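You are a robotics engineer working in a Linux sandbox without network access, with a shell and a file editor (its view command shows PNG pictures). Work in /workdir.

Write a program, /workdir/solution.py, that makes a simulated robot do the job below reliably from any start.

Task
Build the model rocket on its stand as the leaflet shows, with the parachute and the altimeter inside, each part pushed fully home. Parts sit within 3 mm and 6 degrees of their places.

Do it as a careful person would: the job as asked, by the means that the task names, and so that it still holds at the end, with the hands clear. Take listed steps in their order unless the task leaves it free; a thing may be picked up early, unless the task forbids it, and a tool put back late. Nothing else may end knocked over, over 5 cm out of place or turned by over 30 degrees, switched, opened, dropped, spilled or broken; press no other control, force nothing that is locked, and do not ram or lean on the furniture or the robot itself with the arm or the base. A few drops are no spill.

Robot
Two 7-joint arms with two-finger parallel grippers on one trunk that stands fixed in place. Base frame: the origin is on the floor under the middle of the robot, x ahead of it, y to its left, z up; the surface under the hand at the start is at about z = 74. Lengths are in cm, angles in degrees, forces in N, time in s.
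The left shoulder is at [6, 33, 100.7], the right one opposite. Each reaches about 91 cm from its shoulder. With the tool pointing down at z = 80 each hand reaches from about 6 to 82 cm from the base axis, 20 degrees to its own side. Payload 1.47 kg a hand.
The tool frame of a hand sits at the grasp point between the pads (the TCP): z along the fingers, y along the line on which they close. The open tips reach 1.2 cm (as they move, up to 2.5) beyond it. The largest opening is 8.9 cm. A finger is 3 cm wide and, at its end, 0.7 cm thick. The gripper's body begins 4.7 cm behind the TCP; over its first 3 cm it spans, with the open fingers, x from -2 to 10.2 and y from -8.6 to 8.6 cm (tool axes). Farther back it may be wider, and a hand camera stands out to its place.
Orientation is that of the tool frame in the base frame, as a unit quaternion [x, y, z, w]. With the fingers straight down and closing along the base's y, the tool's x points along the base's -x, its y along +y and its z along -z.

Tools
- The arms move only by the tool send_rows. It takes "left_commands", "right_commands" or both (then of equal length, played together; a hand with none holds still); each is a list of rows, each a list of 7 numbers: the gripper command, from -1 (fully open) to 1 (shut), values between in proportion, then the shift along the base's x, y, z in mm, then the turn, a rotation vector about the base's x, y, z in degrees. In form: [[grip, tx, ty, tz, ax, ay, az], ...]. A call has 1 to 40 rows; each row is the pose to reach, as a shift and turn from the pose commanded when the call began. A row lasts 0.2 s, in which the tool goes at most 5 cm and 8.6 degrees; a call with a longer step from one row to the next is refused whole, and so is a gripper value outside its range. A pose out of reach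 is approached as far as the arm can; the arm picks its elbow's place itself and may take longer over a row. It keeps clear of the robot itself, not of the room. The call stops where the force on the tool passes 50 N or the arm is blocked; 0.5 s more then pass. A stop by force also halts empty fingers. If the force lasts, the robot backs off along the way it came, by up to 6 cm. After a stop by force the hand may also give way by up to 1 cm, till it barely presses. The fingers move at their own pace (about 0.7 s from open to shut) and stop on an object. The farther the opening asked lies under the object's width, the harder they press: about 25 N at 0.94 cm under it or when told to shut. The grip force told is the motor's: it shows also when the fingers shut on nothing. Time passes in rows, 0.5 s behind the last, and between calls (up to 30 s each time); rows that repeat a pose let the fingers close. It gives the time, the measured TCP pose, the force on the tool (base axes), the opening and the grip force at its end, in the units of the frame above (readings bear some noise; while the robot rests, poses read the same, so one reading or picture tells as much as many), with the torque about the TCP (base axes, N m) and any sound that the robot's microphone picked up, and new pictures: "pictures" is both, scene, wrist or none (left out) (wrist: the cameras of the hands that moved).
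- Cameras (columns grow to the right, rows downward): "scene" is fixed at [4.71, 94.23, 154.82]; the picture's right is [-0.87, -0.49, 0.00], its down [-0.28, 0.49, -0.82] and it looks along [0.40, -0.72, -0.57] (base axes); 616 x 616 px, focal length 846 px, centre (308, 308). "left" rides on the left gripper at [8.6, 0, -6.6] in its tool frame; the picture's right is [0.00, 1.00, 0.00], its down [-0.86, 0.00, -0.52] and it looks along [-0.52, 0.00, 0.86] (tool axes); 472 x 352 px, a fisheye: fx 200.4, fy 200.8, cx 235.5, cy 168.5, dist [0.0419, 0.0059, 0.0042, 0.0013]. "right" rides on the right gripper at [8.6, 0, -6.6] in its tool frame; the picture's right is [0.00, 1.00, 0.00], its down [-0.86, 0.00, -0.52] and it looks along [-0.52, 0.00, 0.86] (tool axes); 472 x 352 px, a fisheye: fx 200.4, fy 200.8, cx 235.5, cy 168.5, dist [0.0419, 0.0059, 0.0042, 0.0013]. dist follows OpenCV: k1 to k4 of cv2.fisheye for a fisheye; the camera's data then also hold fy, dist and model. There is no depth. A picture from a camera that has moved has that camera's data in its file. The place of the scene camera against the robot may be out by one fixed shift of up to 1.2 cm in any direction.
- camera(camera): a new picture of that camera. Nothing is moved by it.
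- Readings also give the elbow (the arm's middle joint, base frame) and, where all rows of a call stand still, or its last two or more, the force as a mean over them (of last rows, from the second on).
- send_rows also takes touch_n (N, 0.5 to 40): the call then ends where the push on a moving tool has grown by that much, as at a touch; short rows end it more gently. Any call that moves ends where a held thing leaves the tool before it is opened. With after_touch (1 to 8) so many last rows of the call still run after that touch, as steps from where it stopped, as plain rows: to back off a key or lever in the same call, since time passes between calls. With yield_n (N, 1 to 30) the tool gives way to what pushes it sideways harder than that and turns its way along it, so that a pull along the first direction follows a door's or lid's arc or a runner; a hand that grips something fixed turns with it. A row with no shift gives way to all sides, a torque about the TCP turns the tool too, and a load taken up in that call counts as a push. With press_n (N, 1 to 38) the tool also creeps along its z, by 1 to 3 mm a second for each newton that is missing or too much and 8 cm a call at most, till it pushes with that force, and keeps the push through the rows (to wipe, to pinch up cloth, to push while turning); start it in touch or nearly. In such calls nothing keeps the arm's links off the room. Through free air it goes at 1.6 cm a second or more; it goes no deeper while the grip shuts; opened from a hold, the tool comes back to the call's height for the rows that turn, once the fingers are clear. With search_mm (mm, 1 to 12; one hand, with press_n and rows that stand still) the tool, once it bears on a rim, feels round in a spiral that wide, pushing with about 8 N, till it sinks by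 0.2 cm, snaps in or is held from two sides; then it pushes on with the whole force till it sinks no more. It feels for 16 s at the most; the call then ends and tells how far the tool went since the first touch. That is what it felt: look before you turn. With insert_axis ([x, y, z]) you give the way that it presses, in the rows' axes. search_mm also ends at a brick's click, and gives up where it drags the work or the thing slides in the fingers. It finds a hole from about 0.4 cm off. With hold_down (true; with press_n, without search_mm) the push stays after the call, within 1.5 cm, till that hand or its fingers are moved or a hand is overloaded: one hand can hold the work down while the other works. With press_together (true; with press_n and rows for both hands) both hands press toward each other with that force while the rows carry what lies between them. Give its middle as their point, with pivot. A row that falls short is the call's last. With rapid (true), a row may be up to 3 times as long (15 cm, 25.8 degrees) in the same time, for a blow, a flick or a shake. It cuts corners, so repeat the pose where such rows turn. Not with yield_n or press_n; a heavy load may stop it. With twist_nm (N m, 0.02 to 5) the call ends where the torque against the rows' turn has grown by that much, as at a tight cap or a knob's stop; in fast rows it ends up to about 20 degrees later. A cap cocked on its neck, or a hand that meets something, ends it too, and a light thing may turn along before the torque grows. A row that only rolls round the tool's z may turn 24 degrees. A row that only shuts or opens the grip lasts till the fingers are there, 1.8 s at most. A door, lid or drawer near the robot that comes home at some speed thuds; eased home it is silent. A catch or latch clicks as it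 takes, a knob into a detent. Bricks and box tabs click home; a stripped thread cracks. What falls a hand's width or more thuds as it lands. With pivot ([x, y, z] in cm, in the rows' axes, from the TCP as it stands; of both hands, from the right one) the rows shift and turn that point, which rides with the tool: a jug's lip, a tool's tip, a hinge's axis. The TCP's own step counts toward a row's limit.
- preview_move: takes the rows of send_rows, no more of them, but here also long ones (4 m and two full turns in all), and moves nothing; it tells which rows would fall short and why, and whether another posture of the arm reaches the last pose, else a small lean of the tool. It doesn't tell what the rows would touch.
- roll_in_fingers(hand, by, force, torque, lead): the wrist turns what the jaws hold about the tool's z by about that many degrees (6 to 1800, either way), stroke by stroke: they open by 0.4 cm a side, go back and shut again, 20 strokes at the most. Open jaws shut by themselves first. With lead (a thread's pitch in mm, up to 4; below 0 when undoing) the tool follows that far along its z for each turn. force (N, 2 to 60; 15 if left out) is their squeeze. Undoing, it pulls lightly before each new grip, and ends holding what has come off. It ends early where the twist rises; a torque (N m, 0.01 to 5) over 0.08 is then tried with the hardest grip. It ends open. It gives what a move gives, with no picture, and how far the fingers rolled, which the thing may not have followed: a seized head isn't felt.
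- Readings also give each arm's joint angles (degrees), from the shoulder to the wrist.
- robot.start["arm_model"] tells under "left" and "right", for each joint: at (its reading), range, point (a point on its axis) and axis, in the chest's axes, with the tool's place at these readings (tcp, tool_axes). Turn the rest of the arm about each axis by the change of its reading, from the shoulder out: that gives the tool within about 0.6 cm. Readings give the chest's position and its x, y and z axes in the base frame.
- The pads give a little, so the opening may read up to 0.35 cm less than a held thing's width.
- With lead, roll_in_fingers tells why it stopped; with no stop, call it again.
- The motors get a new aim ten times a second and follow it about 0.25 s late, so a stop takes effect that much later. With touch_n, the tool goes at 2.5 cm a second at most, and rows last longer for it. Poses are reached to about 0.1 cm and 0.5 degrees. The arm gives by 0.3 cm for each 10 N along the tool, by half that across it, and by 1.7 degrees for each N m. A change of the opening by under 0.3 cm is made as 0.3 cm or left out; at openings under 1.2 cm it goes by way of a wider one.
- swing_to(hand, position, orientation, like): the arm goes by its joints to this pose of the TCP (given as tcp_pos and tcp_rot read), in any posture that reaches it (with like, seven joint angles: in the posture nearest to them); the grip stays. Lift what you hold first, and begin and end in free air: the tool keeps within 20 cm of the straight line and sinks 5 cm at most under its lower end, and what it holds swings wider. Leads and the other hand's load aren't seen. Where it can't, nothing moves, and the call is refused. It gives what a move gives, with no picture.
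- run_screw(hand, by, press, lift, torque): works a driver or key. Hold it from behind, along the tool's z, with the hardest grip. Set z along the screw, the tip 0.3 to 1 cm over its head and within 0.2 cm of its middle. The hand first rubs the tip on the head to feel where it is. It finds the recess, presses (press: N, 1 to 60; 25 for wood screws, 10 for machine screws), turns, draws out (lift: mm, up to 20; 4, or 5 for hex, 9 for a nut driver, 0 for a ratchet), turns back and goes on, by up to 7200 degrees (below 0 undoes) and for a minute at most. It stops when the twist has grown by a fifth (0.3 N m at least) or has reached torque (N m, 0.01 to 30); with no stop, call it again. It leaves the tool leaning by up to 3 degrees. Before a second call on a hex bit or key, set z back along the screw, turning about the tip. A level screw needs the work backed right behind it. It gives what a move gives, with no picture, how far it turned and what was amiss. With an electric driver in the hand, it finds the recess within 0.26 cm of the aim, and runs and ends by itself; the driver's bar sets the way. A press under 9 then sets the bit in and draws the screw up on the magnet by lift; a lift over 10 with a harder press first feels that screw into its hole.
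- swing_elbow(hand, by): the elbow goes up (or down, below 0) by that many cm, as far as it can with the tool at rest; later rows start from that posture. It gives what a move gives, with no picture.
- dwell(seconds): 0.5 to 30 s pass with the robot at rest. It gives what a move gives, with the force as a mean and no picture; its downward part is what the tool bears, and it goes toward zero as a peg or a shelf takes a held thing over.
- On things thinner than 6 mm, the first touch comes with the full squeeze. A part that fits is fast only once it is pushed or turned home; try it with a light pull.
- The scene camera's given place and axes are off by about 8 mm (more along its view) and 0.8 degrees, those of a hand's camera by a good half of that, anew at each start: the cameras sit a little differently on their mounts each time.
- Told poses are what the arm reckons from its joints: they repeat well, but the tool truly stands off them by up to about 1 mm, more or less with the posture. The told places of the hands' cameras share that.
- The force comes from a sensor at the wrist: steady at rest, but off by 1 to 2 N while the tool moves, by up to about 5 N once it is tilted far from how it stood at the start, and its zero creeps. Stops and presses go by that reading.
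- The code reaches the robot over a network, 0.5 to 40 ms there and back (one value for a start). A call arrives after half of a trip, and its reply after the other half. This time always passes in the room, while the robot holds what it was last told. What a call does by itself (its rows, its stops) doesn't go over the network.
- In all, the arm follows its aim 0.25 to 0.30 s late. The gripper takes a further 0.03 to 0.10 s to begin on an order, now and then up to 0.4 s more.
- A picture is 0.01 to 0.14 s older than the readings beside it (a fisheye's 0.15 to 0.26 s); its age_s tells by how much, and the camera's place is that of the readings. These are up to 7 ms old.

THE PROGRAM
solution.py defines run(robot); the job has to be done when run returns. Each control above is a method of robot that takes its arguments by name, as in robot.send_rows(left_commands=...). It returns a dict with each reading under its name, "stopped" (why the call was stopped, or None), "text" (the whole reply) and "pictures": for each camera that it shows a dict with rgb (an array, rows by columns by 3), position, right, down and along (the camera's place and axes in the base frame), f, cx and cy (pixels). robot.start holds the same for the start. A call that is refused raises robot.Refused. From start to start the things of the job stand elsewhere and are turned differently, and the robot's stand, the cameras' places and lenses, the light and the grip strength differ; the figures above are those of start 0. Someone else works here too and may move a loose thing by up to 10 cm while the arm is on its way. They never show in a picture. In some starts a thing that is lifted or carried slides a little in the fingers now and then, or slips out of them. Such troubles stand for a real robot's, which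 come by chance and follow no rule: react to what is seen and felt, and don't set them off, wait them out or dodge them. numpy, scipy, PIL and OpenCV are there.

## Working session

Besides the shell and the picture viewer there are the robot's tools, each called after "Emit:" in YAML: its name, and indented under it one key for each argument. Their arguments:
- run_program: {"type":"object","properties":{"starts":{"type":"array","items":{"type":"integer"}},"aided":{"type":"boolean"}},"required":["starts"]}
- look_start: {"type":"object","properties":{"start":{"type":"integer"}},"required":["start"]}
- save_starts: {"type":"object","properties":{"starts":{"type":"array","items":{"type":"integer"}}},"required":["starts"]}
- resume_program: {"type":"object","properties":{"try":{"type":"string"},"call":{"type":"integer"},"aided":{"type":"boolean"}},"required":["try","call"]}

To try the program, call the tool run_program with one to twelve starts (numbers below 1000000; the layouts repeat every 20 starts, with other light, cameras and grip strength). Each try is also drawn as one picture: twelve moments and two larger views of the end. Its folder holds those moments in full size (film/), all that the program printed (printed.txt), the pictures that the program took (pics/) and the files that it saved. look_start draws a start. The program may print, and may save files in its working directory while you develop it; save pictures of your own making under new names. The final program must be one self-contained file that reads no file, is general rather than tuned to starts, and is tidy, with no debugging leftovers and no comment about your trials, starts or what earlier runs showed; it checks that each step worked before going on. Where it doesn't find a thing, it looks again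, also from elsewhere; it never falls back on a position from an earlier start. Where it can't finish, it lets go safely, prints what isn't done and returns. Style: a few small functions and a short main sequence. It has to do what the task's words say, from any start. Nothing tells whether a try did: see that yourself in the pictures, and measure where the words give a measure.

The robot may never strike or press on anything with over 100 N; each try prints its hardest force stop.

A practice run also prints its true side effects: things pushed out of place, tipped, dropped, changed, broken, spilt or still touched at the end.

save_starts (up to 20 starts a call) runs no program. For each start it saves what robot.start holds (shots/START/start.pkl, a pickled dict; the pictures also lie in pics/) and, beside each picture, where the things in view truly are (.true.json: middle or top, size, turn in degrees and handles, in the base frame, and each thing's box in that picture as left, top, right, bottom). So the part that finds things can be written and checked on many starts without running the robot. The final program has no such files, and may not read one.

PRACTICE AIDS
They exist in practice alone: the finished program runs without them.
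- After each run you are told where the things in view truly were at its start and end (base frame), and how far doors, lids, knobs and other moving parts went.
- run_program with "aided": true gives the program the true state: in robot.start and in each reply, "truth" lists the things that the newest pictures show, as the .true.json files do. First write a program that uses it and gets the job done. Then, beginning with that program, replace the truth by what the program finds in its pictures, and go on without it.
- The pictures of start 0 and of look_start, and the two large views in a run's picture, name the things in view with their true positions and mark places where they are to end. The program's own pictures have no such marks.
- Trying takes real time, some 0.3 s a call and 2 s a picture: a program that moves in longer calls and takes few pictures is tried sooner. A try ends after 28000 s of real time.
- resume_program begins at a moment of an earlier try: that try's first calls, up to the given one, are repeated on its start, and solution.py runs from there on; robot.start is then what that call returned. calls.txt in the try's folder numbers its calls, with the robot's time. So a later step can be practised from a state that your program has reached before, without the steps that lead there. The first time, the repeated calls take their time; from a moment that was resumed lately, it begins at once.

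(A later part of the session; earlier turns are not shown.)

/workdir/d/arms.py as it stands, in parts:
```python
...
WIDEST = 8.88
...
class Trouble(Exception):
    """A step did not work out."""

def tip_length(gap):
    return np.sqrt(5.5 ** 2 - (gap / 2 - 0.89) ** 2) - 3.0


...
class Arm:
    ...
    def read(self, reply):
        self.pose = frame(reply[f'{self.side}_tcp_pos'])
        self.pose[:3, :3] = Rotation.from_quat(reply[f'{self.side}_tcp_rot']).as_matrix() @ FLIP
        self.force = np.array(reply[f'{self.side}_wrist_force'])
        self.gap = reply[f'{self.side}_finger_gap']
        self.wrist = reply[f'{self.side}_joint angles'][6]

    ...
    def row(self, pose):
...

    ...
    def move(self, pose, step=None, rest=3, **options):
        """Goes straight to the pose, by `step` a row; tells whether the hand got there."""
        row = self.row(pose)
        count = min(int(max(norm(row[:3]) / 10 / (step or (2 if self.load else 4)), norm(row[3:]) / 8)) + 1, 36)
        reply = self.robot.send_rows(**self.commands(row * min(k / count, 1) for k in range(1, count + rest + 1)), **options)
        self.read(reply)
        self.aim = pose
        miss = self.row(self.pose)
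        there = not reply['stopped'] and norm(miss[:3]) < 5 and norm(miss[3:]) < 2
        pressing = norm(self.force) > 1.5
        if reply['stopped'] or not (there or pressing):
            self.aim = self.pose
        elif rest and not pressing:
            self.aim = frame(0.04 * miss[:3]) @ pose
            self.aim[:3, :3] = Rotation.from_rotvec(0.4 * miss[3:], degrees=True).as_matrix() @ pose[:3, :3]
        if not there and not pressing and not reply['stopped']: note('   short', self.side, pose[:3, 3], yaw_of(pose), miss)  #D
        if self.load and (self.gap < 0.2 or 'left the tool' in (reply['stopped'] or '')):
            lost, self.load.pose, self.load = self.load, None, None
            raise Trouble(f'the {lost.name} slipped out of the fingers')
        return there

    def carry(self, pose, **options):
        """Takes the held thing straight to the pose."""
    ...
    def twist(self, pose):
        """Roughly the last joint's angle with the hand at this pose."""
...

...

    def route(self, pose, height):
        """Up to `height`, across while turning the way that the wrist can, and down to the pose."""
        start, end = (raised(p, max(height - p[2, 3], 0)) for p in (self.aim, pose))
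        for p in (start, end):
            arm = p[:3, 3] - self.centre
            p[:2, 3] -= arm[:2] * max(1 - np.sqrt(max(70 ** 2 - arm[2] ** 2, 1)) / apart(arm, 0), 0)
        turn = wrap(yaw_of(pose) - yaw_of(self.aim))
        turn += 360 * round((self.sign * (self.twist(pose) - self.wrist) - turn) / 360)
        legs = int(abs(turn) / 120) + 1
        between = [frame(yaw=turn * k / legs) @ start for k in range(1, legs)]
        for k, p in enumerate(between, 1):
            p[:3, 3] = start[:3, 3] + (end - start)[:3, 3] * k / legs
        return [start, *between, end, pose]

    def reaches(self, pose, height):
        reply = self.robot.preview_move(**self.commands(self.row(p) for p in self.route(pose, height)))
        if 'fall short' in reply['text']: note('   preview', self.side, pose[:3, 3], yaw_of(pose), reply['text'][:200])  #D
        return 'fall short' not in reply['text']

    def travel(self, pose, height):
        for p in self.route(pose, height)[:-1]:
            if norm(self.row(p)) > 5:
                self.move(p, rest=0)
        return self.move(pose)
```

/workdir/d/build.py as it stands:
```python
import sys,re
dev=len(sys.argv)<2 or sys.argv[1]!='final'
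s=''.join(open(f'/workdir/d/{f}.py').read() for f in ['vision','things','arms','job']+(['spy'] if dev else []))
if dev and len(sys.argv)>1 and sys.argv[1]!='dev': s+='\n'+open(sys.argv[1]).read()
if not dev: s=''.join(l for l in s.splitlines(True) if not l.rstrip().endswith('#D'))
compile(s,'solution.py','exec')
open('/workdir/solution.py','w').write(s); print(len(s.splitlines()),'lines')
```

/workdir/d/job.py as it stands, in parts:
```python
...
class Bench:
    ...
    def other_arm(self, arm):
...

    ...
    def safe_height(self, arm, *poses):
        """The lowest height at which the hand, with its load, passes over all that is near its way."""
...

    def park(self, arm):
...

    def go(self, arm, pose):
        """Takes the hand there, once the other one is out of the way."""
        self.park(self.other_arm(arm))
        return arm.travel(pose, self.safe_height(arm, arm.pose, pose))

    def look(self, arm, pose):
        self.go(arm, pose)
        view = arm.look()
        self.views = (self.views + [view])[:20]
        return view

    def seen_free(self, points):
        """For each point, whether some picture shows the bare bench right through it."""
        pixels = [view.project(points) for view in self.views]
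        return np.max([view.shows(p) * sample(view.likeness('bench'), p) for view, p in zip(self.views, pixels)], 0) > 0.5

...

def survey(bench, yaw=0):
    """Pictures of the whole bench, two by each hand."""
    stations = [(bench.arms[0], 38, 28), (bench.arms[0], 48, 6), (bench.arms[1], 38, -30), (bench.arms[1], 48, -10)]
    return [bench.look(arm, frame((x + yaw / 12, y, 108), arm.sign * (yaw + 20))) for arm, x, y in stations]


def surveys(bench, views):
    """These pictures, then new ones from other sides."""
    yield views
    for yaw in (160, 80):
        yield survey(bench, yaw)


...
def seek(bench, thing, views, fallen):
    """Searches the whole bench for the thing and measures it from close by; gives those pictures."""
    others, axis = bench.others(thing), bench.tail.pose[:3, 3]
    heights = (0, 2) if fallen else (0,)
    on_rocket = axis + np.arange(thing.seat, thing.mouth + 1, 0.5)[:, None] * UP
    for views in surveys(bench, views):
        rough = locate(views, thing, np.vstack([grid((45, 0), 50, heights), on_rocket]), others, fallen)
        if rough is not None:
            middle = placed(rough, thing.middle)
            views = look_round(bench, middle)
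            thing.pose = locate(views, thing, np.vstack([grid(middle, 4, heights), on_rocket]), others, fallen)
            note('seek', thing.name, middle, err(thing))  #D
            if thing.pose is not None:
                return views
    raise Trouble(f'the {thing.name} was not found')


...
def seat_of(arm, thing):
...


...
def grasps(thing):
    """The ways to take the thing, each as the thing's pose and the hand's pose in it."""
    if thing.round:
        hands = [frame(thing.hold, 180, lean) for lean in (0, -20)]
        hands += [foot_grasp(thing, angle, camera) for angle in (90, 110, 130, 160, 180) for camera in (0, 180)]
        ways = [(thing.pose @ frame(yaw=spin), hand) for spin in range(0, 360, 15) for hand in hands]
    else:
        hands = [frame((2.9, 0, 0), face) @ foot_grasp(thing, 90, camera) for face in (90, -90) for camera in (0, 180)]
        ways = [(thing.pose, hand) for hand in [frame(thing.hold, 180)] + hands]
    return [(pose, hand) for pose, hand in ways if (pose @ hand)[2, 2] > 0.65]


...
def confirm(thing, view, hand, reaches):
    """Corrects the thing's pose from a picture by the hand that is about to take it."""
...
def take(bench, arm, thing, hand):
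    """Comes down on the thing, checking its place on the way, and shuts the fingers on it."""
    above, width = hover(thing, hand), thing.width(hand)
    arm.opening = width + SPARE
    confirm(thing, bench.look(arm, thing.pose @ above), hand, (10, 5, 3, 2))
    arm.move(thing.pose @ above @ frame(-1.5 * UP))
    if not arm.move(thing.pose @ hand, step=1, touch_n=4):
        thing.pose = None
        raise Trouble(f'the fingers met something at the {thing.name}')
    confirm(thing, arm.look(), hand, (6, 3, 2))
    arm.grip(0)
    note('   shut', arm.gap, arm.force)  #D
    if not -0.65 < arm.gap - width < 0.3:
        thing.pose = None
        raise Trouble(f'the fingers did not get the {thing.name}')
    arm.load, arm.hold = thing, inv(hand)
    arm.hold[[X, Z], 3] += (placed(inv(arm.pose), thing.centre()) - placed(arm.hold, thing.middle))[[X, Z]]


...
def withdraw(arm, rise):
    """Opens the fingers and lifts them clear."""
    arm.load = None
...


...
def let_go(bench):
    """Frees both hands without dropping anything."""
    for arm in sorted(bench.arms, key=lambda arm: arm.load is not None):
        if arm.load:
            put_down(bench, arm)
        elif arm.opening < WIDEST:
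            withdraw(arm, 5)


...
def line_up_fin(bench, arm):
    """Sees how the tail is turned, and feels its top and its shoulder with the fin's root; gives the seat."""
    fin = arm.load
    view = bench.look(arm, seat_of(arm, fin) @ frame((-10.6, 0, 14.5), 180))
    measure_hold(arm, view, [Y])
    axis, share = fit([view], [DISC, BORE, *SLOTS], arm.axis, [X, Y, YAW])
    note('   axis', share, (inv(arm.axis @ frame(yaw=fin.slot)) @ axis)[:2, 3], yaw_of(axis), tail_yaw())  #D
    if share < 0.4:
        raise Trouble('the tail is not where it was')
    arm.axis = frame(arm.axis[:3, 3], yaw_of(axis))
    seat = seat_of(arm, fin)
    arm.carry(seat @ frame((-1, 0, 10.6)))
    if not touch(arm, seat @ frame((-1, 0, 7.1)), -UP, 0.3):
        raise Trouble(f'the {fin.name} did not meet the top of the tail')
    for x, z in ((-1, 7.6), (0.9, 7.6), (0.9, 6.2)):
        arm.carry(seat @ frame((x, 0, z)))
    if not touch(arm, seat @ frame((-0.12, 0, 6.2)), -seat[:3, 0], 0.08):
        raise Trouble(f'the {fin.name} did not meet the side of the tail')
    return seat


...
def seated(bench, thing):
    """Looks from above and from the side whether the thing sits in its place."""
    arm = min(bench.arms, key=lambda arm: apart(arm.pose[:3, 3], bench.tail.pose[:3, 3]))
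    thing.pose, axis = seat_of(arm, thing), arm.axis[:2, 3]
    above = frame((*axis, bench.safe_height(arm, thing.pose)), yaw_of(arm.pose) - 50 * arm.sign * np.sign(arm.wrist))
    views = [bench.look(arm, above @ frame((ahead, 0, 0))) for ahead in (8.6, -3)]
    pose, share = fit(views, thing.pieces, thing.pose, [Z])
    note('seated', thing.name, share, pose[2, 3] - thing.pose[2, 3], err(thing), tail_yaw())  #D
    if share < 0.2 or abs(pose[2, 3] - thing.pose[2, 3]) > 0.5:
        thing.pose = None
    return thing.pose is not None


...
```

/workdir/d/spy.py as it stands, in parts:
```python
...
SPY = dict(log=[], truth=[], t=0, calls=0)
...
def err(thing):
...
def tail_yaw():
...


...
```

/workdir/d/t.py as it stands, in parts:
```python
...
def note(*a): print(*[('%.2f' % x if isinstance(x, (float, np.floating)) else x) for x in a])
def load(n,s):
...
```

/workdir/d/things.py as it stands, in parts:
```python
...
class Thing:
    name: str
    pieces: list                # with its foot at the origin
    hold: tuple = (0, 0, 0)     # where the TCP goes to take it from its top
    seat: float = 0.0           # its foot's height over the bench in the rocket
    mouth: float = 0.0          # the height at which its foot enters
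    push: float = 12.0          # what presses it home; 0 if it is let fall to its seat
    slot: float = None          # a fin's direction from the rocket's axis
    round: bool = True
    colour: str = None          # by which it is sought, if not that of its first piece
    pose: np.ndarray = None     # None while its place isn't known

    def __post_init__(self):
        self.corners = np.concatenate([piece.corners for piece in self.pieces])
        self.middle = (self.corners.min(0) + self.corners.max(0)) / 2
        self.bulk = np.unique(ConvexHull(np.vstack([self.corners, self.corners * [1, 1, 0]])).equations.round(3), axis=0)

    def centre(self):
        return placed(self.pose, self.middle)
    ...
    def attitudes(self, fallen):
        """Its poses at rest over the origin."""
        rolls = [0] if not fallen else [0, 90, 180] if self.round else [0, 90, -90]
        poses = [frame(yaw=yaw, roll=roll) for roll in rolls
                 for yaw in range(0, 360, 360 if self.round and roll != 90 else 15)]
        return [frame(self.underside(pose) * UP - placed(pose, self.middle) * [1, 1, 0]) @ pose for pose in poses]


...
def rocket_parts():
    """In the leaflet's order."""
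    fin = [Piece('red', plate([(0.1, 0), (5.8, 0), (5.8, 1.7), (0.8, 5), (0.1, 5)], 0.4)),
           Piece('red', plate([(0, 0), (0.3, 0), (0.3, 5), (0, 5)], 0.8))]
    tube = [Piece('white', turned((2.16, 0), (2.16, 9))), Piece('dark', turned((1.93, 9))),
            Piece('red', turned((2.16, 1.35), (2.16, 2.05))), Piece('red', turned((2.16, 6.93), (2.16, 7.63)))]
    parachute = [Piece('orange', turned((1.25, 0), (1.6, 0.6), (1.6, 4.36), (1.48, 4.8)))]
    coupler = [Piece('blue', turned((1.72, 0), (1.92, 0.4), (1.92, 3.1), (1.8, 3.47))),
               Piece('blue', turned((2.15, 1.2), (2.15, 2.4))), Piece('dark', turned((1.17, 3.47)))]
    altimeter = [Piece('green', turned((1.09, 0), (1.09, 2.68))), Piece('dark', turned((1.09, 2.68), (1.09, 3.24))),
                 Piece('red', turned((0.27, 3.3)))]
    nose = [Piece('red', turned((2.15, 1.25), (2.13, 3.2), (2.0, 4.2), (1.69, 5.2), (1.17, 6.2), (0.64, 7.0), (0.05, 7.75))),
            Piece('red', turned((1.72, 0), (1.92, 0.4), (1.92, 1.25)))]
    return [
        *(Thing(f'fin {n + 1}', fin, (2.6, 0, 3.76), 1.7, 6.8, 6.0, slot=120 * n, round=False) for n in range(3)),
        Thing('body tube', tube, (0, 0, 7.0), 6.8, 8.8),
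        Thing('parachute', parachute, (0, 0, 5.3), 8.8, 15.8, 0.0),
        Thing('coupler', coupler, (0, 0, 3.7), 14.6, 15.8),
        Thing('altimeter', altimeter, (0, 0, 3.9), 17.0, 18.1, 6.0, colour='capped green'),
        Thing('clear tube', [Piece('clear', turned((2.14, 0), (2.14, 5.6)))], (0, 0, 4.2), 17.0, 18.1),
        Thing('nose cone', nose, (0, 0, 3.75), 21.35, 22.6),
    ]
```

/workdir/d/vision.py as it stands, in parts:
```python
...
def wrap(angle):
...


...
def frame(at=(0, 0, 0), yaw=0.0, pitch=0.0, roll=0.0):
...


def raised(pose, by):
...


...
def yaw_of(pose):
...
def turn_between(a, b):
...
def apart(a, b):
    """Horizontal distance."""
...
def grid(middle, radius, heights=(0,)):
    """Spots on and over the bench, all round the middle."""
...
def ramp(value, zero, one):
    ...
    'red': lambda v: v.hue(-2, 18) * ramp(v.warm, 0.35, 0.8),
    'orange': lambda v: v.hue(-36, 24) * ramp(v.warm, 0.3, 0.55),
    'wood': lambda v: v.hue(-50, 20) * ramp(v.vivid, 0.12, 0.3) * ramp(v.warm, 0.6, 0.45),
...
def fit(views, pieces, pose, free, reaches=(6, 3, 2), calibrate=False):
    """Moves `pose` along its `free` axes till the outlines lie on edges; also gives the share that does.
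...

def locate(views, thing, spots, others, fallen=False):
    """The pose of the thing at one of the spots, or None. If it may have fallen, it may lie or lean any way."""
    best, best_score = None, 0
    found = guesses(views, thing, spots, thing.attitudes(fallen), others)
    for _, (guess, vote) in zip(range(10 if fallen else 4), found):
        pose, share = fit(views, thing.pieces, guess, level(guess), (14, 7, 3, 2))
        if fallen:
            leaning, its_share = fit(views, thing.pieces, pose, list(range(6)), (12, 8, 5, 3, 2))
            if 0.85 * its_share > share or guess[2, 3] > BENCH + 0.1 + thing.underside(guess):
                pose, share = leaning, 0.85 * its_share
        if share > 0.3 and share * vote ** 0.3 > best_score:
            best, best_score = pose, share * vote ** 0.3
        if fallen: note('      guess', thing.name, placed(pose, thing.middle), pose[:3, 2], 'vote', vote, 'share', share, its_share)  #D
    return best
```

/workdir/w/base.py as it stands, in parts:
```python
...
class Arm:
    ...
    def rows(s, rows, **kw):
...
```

```bash
cd /workdir; cat > d/ed.py <<'E'
def sub(f,a,b,n=1):
    p=f'/workdir/d/{f}.py'; s=open(p).read()
    assert s.count(a)>=1, (f,a[:60])
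    assert n!=1 or s.count(a)==1, ('many',f,a[:60])
    open(p,'w').write(s.replace(a,b))
def cut(f,a,b,new):
    p=f'/workdir/d/{f}.py'; s=open(p).read(); i=s.index(a); j=s.index(b,i) if b else len(s)
    open(p,'w').write(s[:i]+new+s[j:])
E
cd d; python3 - <<'E'
from ed import *
sub('job','''    pose, share = fit(views, thing.pieces, thing.pose, [Z])
    note('seated', thing.name, share, pose[2, 3] - thing.pose[2, 3], err(thing), tail_yaw())  #D
    if share < 0.2 or abs(pose[2, 3] - thing.pose[2, 3]) > 0.5:
''','''    pose, share = fit(views, thing.pieces, thing.pose, [X, Y, Z])
    note('seated', thing.name, share, (pose - thing.pose)[:3, 3], err(thing), tail_yaw())  #D
    if share < 0.27 or apart(pose[:3, 3], thing.pose[:3, 3]) > 0.6 or abs(pose[2, 3] - thing.pose[2, 3]) > 0.4:
''')
sub('vision',"ramp(v.warm, 0.3, 0.55)","ramp(v.warm, 0.38, 0.62)")
sub('vision','def locate(views, thing, spots, others, fallen=False):','def locate(views, thing, spots, others, fallen=False, enough=0.3):')
sub('vision','if share > 0.3 and','if share > enough and')
sub('job',"np.vstack([grid(middle, 4, heights), on_rocket]), others, fallen)","np.vstack([grid(middle, 4, heights), on_rocket]), others, fallen, 0.38)")
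sub('things',"    round: bool = True\n","    round: bool = True\n    rolls: tuple = (0, 90)      # the ways in which it can come to rest that look different\n")
sub('things',"""        rolls = [0] if not fallen else [0, 90, 180] if self.round else [0, 90, -90]
        poses = [frame(yaw=yaw, roll=roll) for roll in rolls
""","""        poses = [frame(yaw=yaw, roll=roll) for roll in (self.rolls if fallen else [0])
""")
sub('things',"slot=120 * n, round=False)","120 * n, False, (0, 90, -90))")
sub('things',"14.6, 15.8),","14.6, 15.8, rolls=(0, 90, 180)),")
sub('things',"6.0, colour=","6.0, rolls=(0, 90, 180), colour=")
sub('job',"for angle in (90, 110, 130, 160, 180)","for angle in (90, 110)")
cut('arms','    def route(','    def reaches','''    def route(self, pose, height):
        """Up to `height`, across with the hand upright and turning the way that the wrist can, and down to the pose."""
        start, end = (raised(p, max(height - p[2, 3], 0)) for p in (self.aim, pose))
        for p in (start, end):
            arm = p[:3, 3] - self.centre
            p[:2, 3] -= arm[:2] * max(1 - np.sqrt(max(70 ** 2 - arm[2] ** 2, 1)) / apart(arm, 0), 0)
        turn = wrap(yaw_of(end) - yaw_of(start))
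        turn += 360 * round((self.sign * (self.twist(pose) - self.wrist) - turn) / 360)
        across = [frame((start + part * (end - start))[:3, 3], yaw_of(start) + part * turn)
                  for part in np.linspace(0, 1, int(abs(turn) / 120) + 2)]
        return [start, *across, end, pose]

''')
cut('arms','    def travel(',None,'''    def travel(self, pose, height):
        for p in self.route(pose, height)[:-1]:
            if norm(self.row(p)) > 5 and not self.move(p, rest=0) and norm((self.pose - p)[:3, 3]) + norm(turn_between(self.pose, p)) / 3 > 5:
                raise OutOfReach(f'the {self.side} arm does not get through')
        if not self.move(pose):
            raise OutOfReach(f'the {self.side} arm does not get there')
''')
sub('arms','''def tip_length(''','''class OutOfReach(Trouble):
    """An arm fell short of where it was sent."""


def tip_length(''')
sub('arms','''            raise Trouble(f'the {lost.name} slipped out of the fingers')
''','''            raise Trouble(f'the {lost.name} slipped out of the fingers')
        if reply['stopped'] and 'touch_n' not in options:
            raise Trouble(reply['stopped'])
''')
cut('job','    def go(','    def seen_free','''    def go(self, arm, pose):
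        """Takes the hand there, once the other one is out of the way."""
        self.park(self.other_arm(arm))
        arm.travel(pose, self.safe_height(arm, arm.pose, pose))

    def look(self, arm, pose):
        """A picture from that pose, or from as near as the hand gets."""
        with suppress(OutOfReach):
            self.go(arm, pose)
        view = arm.look()
        self.views = (self.views + [view])[:20]
        return view

''')
sub('job','''    confirm(thing, bench.look(arm, thing.pose @ above), hand, (10, 5, 3, 2))
''','''    bench.go(arm, thing.pose @ above)
    confirm(thing, arm.look(), hand, (10, 5, 3, 2))
''')
sub('job','''    view = bench.look(arm, seat_of(arm, fin) @ frame((-10.6, 0, 14.5), 180))
''','''    bench.go(arm, seat_of(arm, fin) @ frame((-10.6, 0, 14.5), 180))
    view = arm.look()
''')
cut('job','def survey(','def surveys','''def survey(bench, turn=0):
    """Pictures of the whole bench, three by each hand."""
    stations = [(38, 29, 20), (48, 8, 20), (42, 12, 170)]
    return [bench.look(arm, frame((x, arm.sign * y, 108), arm.sign * (yaw + turn))) for arm in bench.arms for x, y, yaw in stations]


''')
sub('job','''    for yaw in (160, 80):
        yield survey(bench, yaw)''','''    for turn in (50, 100):
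        yield survey(bench, turn)''')
sub('job','''            withdraw(arm, 5)
''','''            withdraw(arm, 5)
''')
E
cat > x3.py <<'E'
# drops every part once, somewhere on its way
import random
LIMIT = 30
DROP = dict(done=set(), count=0, at=None, rng=None)
def hook(spy, name, k):
    b = SPY['bench']
    if DROP['rng'] is None: DROP['rng'] = random.Random(int(spy.start['pictures']['left']['rgb'].sum()) + SEED)
    rng = DROP['rng']
    if name == 'send_rows':
        side = 'left' if 'left_commands' in k else 'right'; arm = b.arms[side == 'right']; rows = k[side + '_commands']
        if arm.load and arm.load.name not in DROP['done'] and arm.load.name in WHICH and b.todo[0] is arm.load:
            if DROP['at'] is None: DROP['at'], DROP['count'] = rng.randint(4, 45), 0
            j = DROP['at'] - DROP['count']
            if 'touch_n' in k: j = 0
            if j < len(rows):
                DROP['done'].add(arm.load.name); DROP['at'] = None
                g = 1 - 2 * (arm.gap + 1.2) / WIDEST
                new = [list(r) for r in rows[:j + 2]]
                for r in new[j:]: r[0] = g
                r = spy.robot.send_rows(**{side + '_commands': new})
                r = spy.robot.send_rows(**{side + '_commands': [[1, 0, 0, 0, 0, 0, 0]] * 2})
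                note('DROP', arm.load.name, r[side + '_tcp_pos'])
                return {**r, 'stopped': 'the held thing left the tool'}
            DROP['count'] += len(rows)
    return getattr(spy.robot, name)(**k)
SEED = 0
WHICH = ['fin 1', 'fin 2', 'fin 3', 'body tube', 'parachute', 'coupler', 'altimeter', 'clear tube', 'nose cone']
E
cat > s.py <<'E'
# summary of the events of a run
import sys,glob,re
for f in sorted(glob.glob(f'/workdir/runs/{int(sys.argv[1]):03d}_start*/out.txt'),key=lambda f:int(f.split('start')[1].split('/')[0])):
    if len(sys.argv)>2 and f.split('start')[1].split('/')[0] not in sys.argv[2:]: continue
    print('==',f.split('/')[3]); cur=''; last=''
    for l in open(f):
        l=l.rstrip(); w=l[15:].strip()
        v=[[float(x) for x in b.split()] for b in re.findall(r'\[([-\d\. e+]+)\]',w)]
        if w.startswith('grasp'): cur=w[6:12]+w[w.index(' yaw')-6:w.index(' yaw')]
        show=w.startswith(('TROUBLE','DROP','short','END','EVENT')) or 'Error' in l
        if '>>' in w and 'as much as was asked' not in w and "['stops so far" not in w: show=True
        if w.startswith('seek') and ('holder' not in w or 'NONE' in w): show=True; w=re.sub(r'\[.*?\] ','',w,1)
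        if w.startswith('grasp') and float(w.split('rel')[1].split()[0])<0.5: show=True
        if w.startswith('touch') and max(map(abs,v[0]))>0.35: show=True; w=w[:w.index(']')+1]
        if w.startswith('home') and abs(float(w.split()[1]))>0.2: show=True
        if w.startswith('entered') and not re.search(r' [012] \[',w): show=True
        if w.startswith('found') and ('NONE' in w or (v and max(map(abs,v[0][:2]))>0.6)): show=True
        if w.startswith('confirm') and (float(re.search(r' (\d\.\d\d) ',w)[1])<0.45 or max(map(abs,v[0]))>0.6): show=True
        if w.startswith('in hand') and (max(map(abs,v[0]))>0.3 or (w.split()[-2]=='tilt' and int(w.split()[-1])>3)): show=True
        if w.startswith('seated') and (0.1<float(re.search(r' (\d\.\d\d) ',w)[1])<0.35 or (v[-1] and abs(v[-1][0])>2)): show=True
        if show and w[:40]!=last: print(l[:9],cur,'|',re.sub(r' +',' ',w.replace('>> send_rows','>>'))[:150]); last=w[:40]
E
cd ..; python3 d/build.py d/x3.py
```

```text
1116 lines
```

Emit:
run_program:
  starts: [1,8]
  aided: true

```text
start 1: the program crashed; ended at 550 s after 329 calls; force stops 0; side effects: pressed on wall store east with the arm or base; picture: runs/019_start1/film.png
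truly, at the start (base frame, cm): rocket fin middle [45.3, 26.0, 77.3], turned 32.0 degrees; rocket fin middle [47.7, 22.2, 77.3], turned 32.0 degrees; rocket fin middle [50.0, 18.4, 77.3], turned 32.0 degrees; white body tube middle [53.4, -11.0, 78.5], turned 125.0 degrees; packed parachute middle [31.2, -14.7, 76.4], turned 115.0 degrees; blue coupler middle [43.2, -6.1, 75.7], turned 55.0 degrees; rocket altimeter middle [58.7, 22.2, 75.7], turned 157.0 degrees; clear payload tube middle [64.8, -19.7, 76.8], turned -107.0 degrees; red nose cone middle [57.1, 5.5, 77.8], turned -6.0 degrees; rocket tail middle [43.1, 4.0, 79.0], turned -90.0 degrees; rocket leaflet middle [73.3, 7.9, 87.3], turned -84.0 degrees; fin holder middle [47.6, 22.1, 74.9], turned -58.0 degrees
truly, at the end (base frame, cm): rocket fin middle [45.0, 26.2, 77.3], turned 34.0 degrees; rocket fin middle [48.9, -9.4, 74.3], turned -91.0 degrees; rocket fin middle [47.7, 4.0, 78.2], turned 0.0 degrees; white body tube middle [53.5, -11.0, 78.5], turned 126.0 degrees; packed parachute middle [31.2, -14.7, 76.4], turned 115.0 degrees; blue coupler middle [37.7, -10.1, 75.8], turned 23.0 degrees; rocket altimeter middle [58.7, 22.2, 75.7], turned 157.0 degrees; clear payload tube middle [64.8, -19.7, 76.8], turned -107.0 degrees; red nose cone middle [57.1, 5.5, 77.8], turned -6.0 degrees; folded teal t-shirt middle [38.8, 54.8, 77.1], turned -89.0 degrees; folded teal t-shirt middle [39.1, 55.2, 75.0], turned -91.0 degrees
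Trouble: the fin 1 slipped out of the fingers
Trouble: the fin 2 slipped out of the fingers
Trouble: stopped in row 4 (right hand): the arm was blocked (forearm on something outside); the commanded pose is now the measured one
Trouble: stopped in row 3 (right hand): the arm was blocked (forearm on something outside); the commanded pose is now the measured one
Trouble: stopped in row 3 (right hand): the arm was blocked (forearm on something outside); the commanded pose is now the measured one
Trouble: stopped in row 3 (right hand): the arm was blocked (forearm on something outside); the commanded pose is now the measured one
Trouble: stopped in row 3 (right hand): the arm was blocked (forearm on something outside); the commanded pose is now the measured one
Traceback (most recent call last):
  File "solution.py", line 1005, in run
    bench.park(arm)
    ~~~~~~~~~~^^^^^
  File "solution.py", line 557, in park
    arm.travel(arm.home, max(self.safe_height(arm, arm.pose, arm.home), 105))
    ~~~~~~~~~~^^^^^^^^^^^^^^^^^^^^^^^^^^^^^^^^^^^^^^^^^^^^^^^^^^^^^^^^^^^^^^^
  File "solution.py", line 523, in travel
    if norm(self.row(p)) > 5 and not self.move(p, rest=0) and norm((self.pose - p)[:3, 3]) + norm(turn_between(self.pose, p)) / 3 > 5:
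                                     ~~~~~~~~~^^^^^^^^^^^
  File "solution.py", line 483, in move
    raise Trouble(reply['stopped'])
<run_path>.Trouble: stopped in row 3 (right hand): the arm was blocked (forearm on something outside); the commanded pose is now the measured one

start 8: the program ran to its end; ended at 817 s after 508 calls; force stops 0; side effects: pressed on wall store east with the arm or base; picture: runs/019_start8/film.png
truly, at the start (base frame, cm): rocket fin middle [31.8, 21.7, 77.3], turned -9.0 degrees; rocket fin middle [31.0, 17.3, 77.3], turned -9.0 degrees; rocket fin middle [30.3, 12.8, 77.3], turned -9.0 degrees; white body tube middle [25.8, -8.5, 78.5], turned -178.0 degrees; packed parachute middle [36.1, -32.5, 76.4], turned -166.0 degrees; blue coupler middle [41.3, -21.8, 75.7], turned 154.0 degrees; rocket altimeter middle [47.7, 6.5, 75.7], turned -92.0 degrees; clear payload tube middle [59.4, -15.4, 76.8], turned 24.0 degrees; red nose cone middle [61.0, 18.4, 77.8], turned 44.0 degrees; rocket tail middle [43.1, -1.0, 79.0], turned -90.0 degrees; fin holder middle [30.9, 17.3, 74.9], turned -99.0 degrees; rocket leaflet middle [75.9, -8.1, 87.3], turned -84.0 degrees; folded teal t-shirt middle [38.8, 49.8, 77.1], turned -89.0 degrees; folded teal t-shirt middle [39.1, 50.2, 75.0], turned -91.0 degrees
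truly, at the end (base frame, cm): rocket fin middle [31.8, 21.7, 77.3], turned -9.0 degrees; rocket fin middle [26.9, 8.8, 74.5], turned -41.0 degrees; rocket fin middle [47.6, -0.8, 78.2], turned 1.0 degrees; white body tube middle [25.8, -8.5, 78.5], turned -178.0 degrees; packed parachute middle [36.1, -32.5, 76.4], turned -166.0 degrees; blue coupler middle [41.3, -21.8, 75.7], turned 154.0 degrees; rocket altimeter middle [42.8, 14.1, 75.7], turned -78.0 degrees; clear payload tube middle [59.4, -15.4, 76.8], turned 24.0 degrees; red nose cone middle [61.0, 18.4, 77.8], turned 44.0 degrees; folded teal t-shirt middle [38.8, 49.8, 77.1], turned -89.0 degrees; folded teal t-shirt middle [39.1, 50.2, 75.0], turned -91.0 degrees
Trouble: the fin 1 slipped out of the fingers
Trouble: the fin 2 slipped out of the fingers
Trouble: there is no way to take the fin 2
Trouble: there is no way to take the fin 2
Trouble: stopped in row 14 (right hand): the arm was blocked (forearm on something outside); the commanded pose is now the measured one
Trouble: stopped in row 3 (right hand): the arm was blocked; the commanded pose is now the measured one
Trouble: stopped in row 2 (right hand): the arm was blocked (forearm on something outside); the commanded pose is now the measured one
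Trouble: stopped in row 5 (right hand): the arm was blocked (forearm on something outside); the commanded pose is now the measured one
Trouble: stopped in row 1 (right hand): the arm was blocked (forearm on something outside); the commanded pose is now the measured one
Trouble: stopped in row 3 (right hand): the arm was blocked; the commanded pose is now the measured one
Trouble: stopped in row 2 (right hand): the arm was blocked; the commanded pose is now the measured one
Trouble: stopped in row 4 (right hand): the arm was blocked; the commanded pose is now the measured one
Trouble: stopped in row 2 (right hand): the arm was blocked (forearm on something outside); the commanded pose is now the measured one
Trouble: stopped in row 4 (right hand): the arm was blocked; the commanded pose is now the measured one
Trouble: stopped in row 6 (right hand): the arm was blocked; the commanded pose is now the measured one
Trouble: stopped in row 6 (right hand): the arm was blocked (forearm on something outside); the commanded pose is now the measured one
Trouble: stopped in row 5 (right hand): the arm was blocked; the commanded pose is now the measured one
Trouble: stopped in row 6 (right hand): the arm was blocked (forearm on something outside); the commanded pose is now the measured one
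Trouble: there is no way to take the fin 2
Trouble: there is no way to take the fin 2
Not fitted: fin 2, fin 3, body tube, parachute, coupler, altimeter, clear tube, nose cone
```

```bash
cd /workdir; python3 d/s.py 19
```

```text
== 019_start1
 117  28  fin 1 1 left | DROP fin 1 [46.68, 4.04, 89.45]
 118  28  fin 1 1 left | >> []
 118  28  fin 1 1 left | TROUBLE the fin 1 slipped out of the fingers
 176  44  fin 1 1 left | seek fin 1 err [0.01 0.08 0.1 ] true [52.6, 1.7, 74.3] tilt 90/90
 181  44  fin 1  right | grasp fin 1 right yaw -78.25 up 1.00 rel 0.00 cost 1.70 room 0.95
 255  53  fin 2 2 left | DROP fin 2 [47.11, -3.28, 90.16]
 256  53  fin 2 2 left | >> []
 256  53  fin 2 2 left | TROUBLE the fin 2 slipped out of the fingers
 319  69  fin 2 2 left | seek fin 2 err [-0.06 -0.14 0.1 ] true [48.9, -9.4, 74.3] tilt 90/90
 322  69  fin 2 2 left | >> ['the right forearm leant on something, up to 81 N', 'hardest press of base, trunk or arm so far: 80 N', 'stops so far: 1', 'stopped in row 4 (righ
 322  69  fin 2 2 left | TROUBLE stopped in row 4 (right hand): the arm was blocked (forearm on something outside); the commanded pose is now the measured one
 323  69  fin 2 2 left | >> ['the right forearm leant on something, up to 87 N', 'hardest press of base, trunk or arm so far: 86 N', 'stops so far: 2', 'stopped in row 3 (righ
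 323  69  fin 2 2 left | TROUBLE stopped in row 3 (right hand): the arm was blocked (forearm on something outside); the commanded pose is now the measured one
 324  69  fin 2 2 left | >> ['the right forearm leant on something, up to 15 N', 'hardest press of base, trunk or arm so far: 86 N', 'stops so far: 3', 'stopped in row 3 (righ
 324  69  fin 2 2 left | TROUBLE stopped in row 3 (right hand): the arm was blocked (forearm on something outside); the commanded pose is now the measured one
 325  69  fin 2 2 left | >> ['the right forearm leant on something, up to 86 N', 'hardest press of base, trunk or arm so far: 86 N', 'stops so far: 4', 'stopped in row 3 (righ
 325  69  fin 2 2 left | TROUBLE stopped in row 3 (right hand): the arm was blocked (forearm on something outside); the commanded pose is now the measured one
 326  69  fin 2 2 left | >> ['the right forearm leant on something, up to 18 N', 'hardest press of base, trunk or arm so far: 86 N', 'stops so far: 5', 'stopped in row 3 (righ
 326  69  fin 2 2 left | TROUBLE stopped in row 3 (right hand): the arm was blocked (forearm on something outside); the commanded pose is now the measured one
 327  69  fin 2 2 left | >> ['the right forearm leant on something, up to 73 N', 'hardest press of base, trunk or arm so far: 86 N', 'stops so far: 6', 'stopped in row 3 (righ
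== 019_start8
 112  27  fin 1 1 left | DROP fin 1 [33.66, 0.85, 90.26]
 113  27  fin 1 1 left | >> []
 113  27  fin 1 1 left | TROUBLE the fin 1 slipped out of the fingers
 172  43  fin 1 1 left | seek fin 1 err [ 0. 0.08 -0.16] true [32.1, 5.6, 74.3] tilt 91/90
 173  43  fin 1 1 left | grasp fin 1 left yaw -94.34 up 1.00 rel 0.00 cost 1.88 room 0.83
 248  52  fin 2  right | DROP fin 2 [34.38, 11.55, 90.06]
 249  52  fin 2  right | >> []
 249  52  fin 2  right | TROUBLE the fin 2 slipped out of the fingers
 312  68  fin 2  right | seek fin 2 err [ 0.05 0.05 -0.08] true [26.9, 8.8, 74.5] tilt 102/102
 312  68  fin 2  right | TROUBLE there is no way to take the fin 2
 337  74  fin 2  right | >> ['the right forearm leant on something, up to 16 N', 'stops so far: 1', 'stopped in row 14 (right hand): the arm was blocked (forearm on something 
 337  74  fin 2  right | TROUBLE stopped in row 14 (right hand): the arm was blocked (forearm on something outside); the commanded pose is now the measured one
 338  74  fin 2  right | >> ['the right forearm leant on something, up to 13 N', 'stops so far: 1']
 350  77  fin 2  right | TROUBLE stopped in row 3 (right hand): the arm was blocked; the commanded pose is now the measured one
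 351  77  fin 2  right | >> ['the right forearm leant on something, up to 33 N', 'hardest press of base, trunk or arm so far: 40 N', 'stops so far: 3', 'stopped in row 2 (righ
 351  77  fin 2  right | TROUBLE stopped in row 2 (right hand): the arm was blocked (forearm on something outside); the commanded pose is now the measured one
 352  77  fin 2  right | >> ['hardest press of base, trunk or arm so far: 40 N', 'stops so far: 3']
 364  80  fin 2  right | >> ['the right forearm leant on something, up to 58 N', 'hardest press of base, trunk or arm so far: 51 N', 'stops so far: 4', 'stopped in row 5 (righ
 364  80  fin 2  right | TROUBLE stopped in row 5 (right hand): the arm was blocked (forearm on something outside); the commanded pose is now the measured one
 365  80  fin 2  right | >> ['the right forearm leant on something, up to 24 N', 'hardest press of base, trunk or arm so far: 51 N', 'stops so far: 5', 'stopped in row 1 (righ
 365  80  fin 2  right | TROUBLE stopped in row 1 (right hand): the arm was blocked (forearm on something outside); the commanded pose is now the measured one
 366  80  fin 2  right | >> ['the right forearm leant on something, up to 25 N', 'hardest press of base, trunk or arm so far: 51 N', 'stops so far: 6', 'stopped in row 3 (righ
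 366  80  fin 2  right | TROUBLE stopped in row 3 (right hand): the arm was blocked; the commanded pose is now the measured one
 367  80  fin 2  right | >> ['the right forearm leant on something, up to 16 N', 'hardest press of base, trunk or arm so far: 51 N', 'stops so far: 7', 'stopped in row 2 (righ
 367  80  fin 2  right | TROUBLE stopped in row 2 (right hand): the arm was blocked; the commanded pose is now the measured one
 368  80  fin 2  right | >> ['the right forearm leant on something, up to 9 N', 'hardest press of base, trunk or arm so far: 51 N', 'stops so far: 7']
 369  80  fin 2  right | >> ['hardest press of base, trunk or arm so far: 51 N', 'stops so far: 7']
 371  81  fin 2  right | >> ['the right forearm leant on something, up to 5 N', 'hardest press of base, trunk or arm so far: 51 N', 'stops so far: 7']
 376  82  fin 2  right | >> ['hardest press of base, trunk or arm so far: 51 N', 'stops so far: 7']
 378  83  fin 2  right | >> ['the right forearm leant on something, up to 8 N', 'hardest press of base, trunk or arm so far: 51 N', 'stops so far: 7']
 379  83  fin 2  right | >> ['hardest press of base, trunk or arm so far: 51 N', 'stops so far: 7']
 380  83  fin 2  right | >> ['the right forearm leant on something, up to 56 N', 'hardest press of base, trunk or arm so far: 55 N', 'stops so far: 8', 'stopped in row 4 (righ
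 380  83  fin 2  right | TROUBLE stopped in row 4 (right hand): the arm was blocked; the commanded pose is now the measured one
 381  83  fin 2  right | >> ['the right forearm leant on something, up to 40 N', 'hardest press of base, trunk or arm so far: 55 N', 'stops so far: 9', 'stopped in row 2 (righ
 381  83  fin 2  right | TROUBLE stopped in row 2 (right hand): the arm was blocked (forearm on something outside); the commanded pose is now the measured one
 382  83  fin 2  right | >> ['hardest press of base, trunk or arm so far: 55 N', 'stops so far: 9']
 396  86  fin 2  right | >> ['the right forearm leant on something, up to 15 N', 'hardest press of base, trunk or arm so far: 55 N', 'stops so far: 10', 'stopped in row 4 (rig
 396  86  fin 2  right | TROUBLE stopped in row 4 (right hand): the arm was blocked; the commanded pose is now the measured one
 397  86  fin 2  right | >> ['the right forearm leant on something, up to 5 N', 'hardest press of base, trunk or arm so far: 55 N', 'stops so far: 10']
 398  86  fin 2  right | >> ['hardest press of base, trunk or arm so far: 55 N', 'stops so far: 10']
 411  89  fin 2  right | >> ['the right forearm leant on something, up to 43 N', 'hardest press of base, trunk or arm so far: 55 N', 'stops so far: 11', 'stopped in row 6 (rig
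 411  89  fin 2  right | TROUBLE stopped in row 6 (right hand): the arm was blocked; the commanded pose is now the measured one
 412  89  fin 2  right | >> ['hardest press of base, trunk or arm so far: 55 N', 'stops so far: 11']
 426  92  fin 2  right | >> ['the right forearm leant on something, up to 68 N', 'hardest press of base, trunk or arm so far: 68 N', 'stops so far: 12', 'stopped in row 6 (rig
 426  92  fin 2  right | TROUBLE stopped in row 6 (right hand): the arm was blocked (forearm on something outside); the commanded pose is now the measured one
 427  92  fin 2  right | >> ['the right forearm leant on something, up to 17 N', 'hardest press of base, trunk or arm so far: 68 N', 'stops so far: 12']
 428  92  fin 2  right | >> ['hardest press of base, trunk or arm so far: 68 N', 'stops so far: 12']
 441  95  fin 2  right | >> ['the right forearm leant on something, up to 20 N', 'hardest press of base, trunk or arm so far: 68 N', 'stops so far: 13', 'stopped in row 5 (rig
 441  95  fin 2  right | TROUBLE stopped in row 5 (right hand): the arm was blocked; the commanded pose is now the measured one
 442  95  fin 2  right | >> ['the right forearm leant on something, up to 11 N', 'hardest press of base, trunk or arm so far: 68 N', 'stops so far: 13']
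 443  95  fin 2  right | >> ['hardest press of base, trunk or arm so far: 68 N', 'stops so far: 13']
 456  98  fin 2  right | >> ['the right forearm leant on something, up to 37 N', 'hardest press of base, trunk or arm so far: 68 N', 'stops so far: 14', 'stopped in row 6 (rig
 456  98  fin 2  right | TROUBLE stopped in row 6 (right hand): the arm was blocked (forearm on something outside); the commanded pose is now the measured one
 457  98  fin 2  right | >> ['hardest press of base, trunk or arm so far: 68 N', 'stops so far: 14']
 480 104  fin 2  right | TROUBLE there is no way to take the fin 2
 481 104  fin 2  right | >> ['hardest press of base, trunk or arm so far: 68 N', 'stops so far: 14']
 504 110  fin 2  right | TROUBLE there is no way to take the fin 2
 505 110  fin 2  right | >> ['hardest press of base, trunk or arm so far: 68 N', 'stops so far: 14']
 506 110  fin 2  right | END ['fin 2', 'fin 3', 'body tube', 'parachute', 'coupler', 'altimeter', 'clear tube', 'nose cone']/workdir/d/s.py:12: DeprecationWarning: 'count' is passed as positional argument
  if w.startswith('seek') and ('holder' not in w or 'NONE' in w): show=True; w=re.sub(r'\[.*?\] ','',w,1)
```

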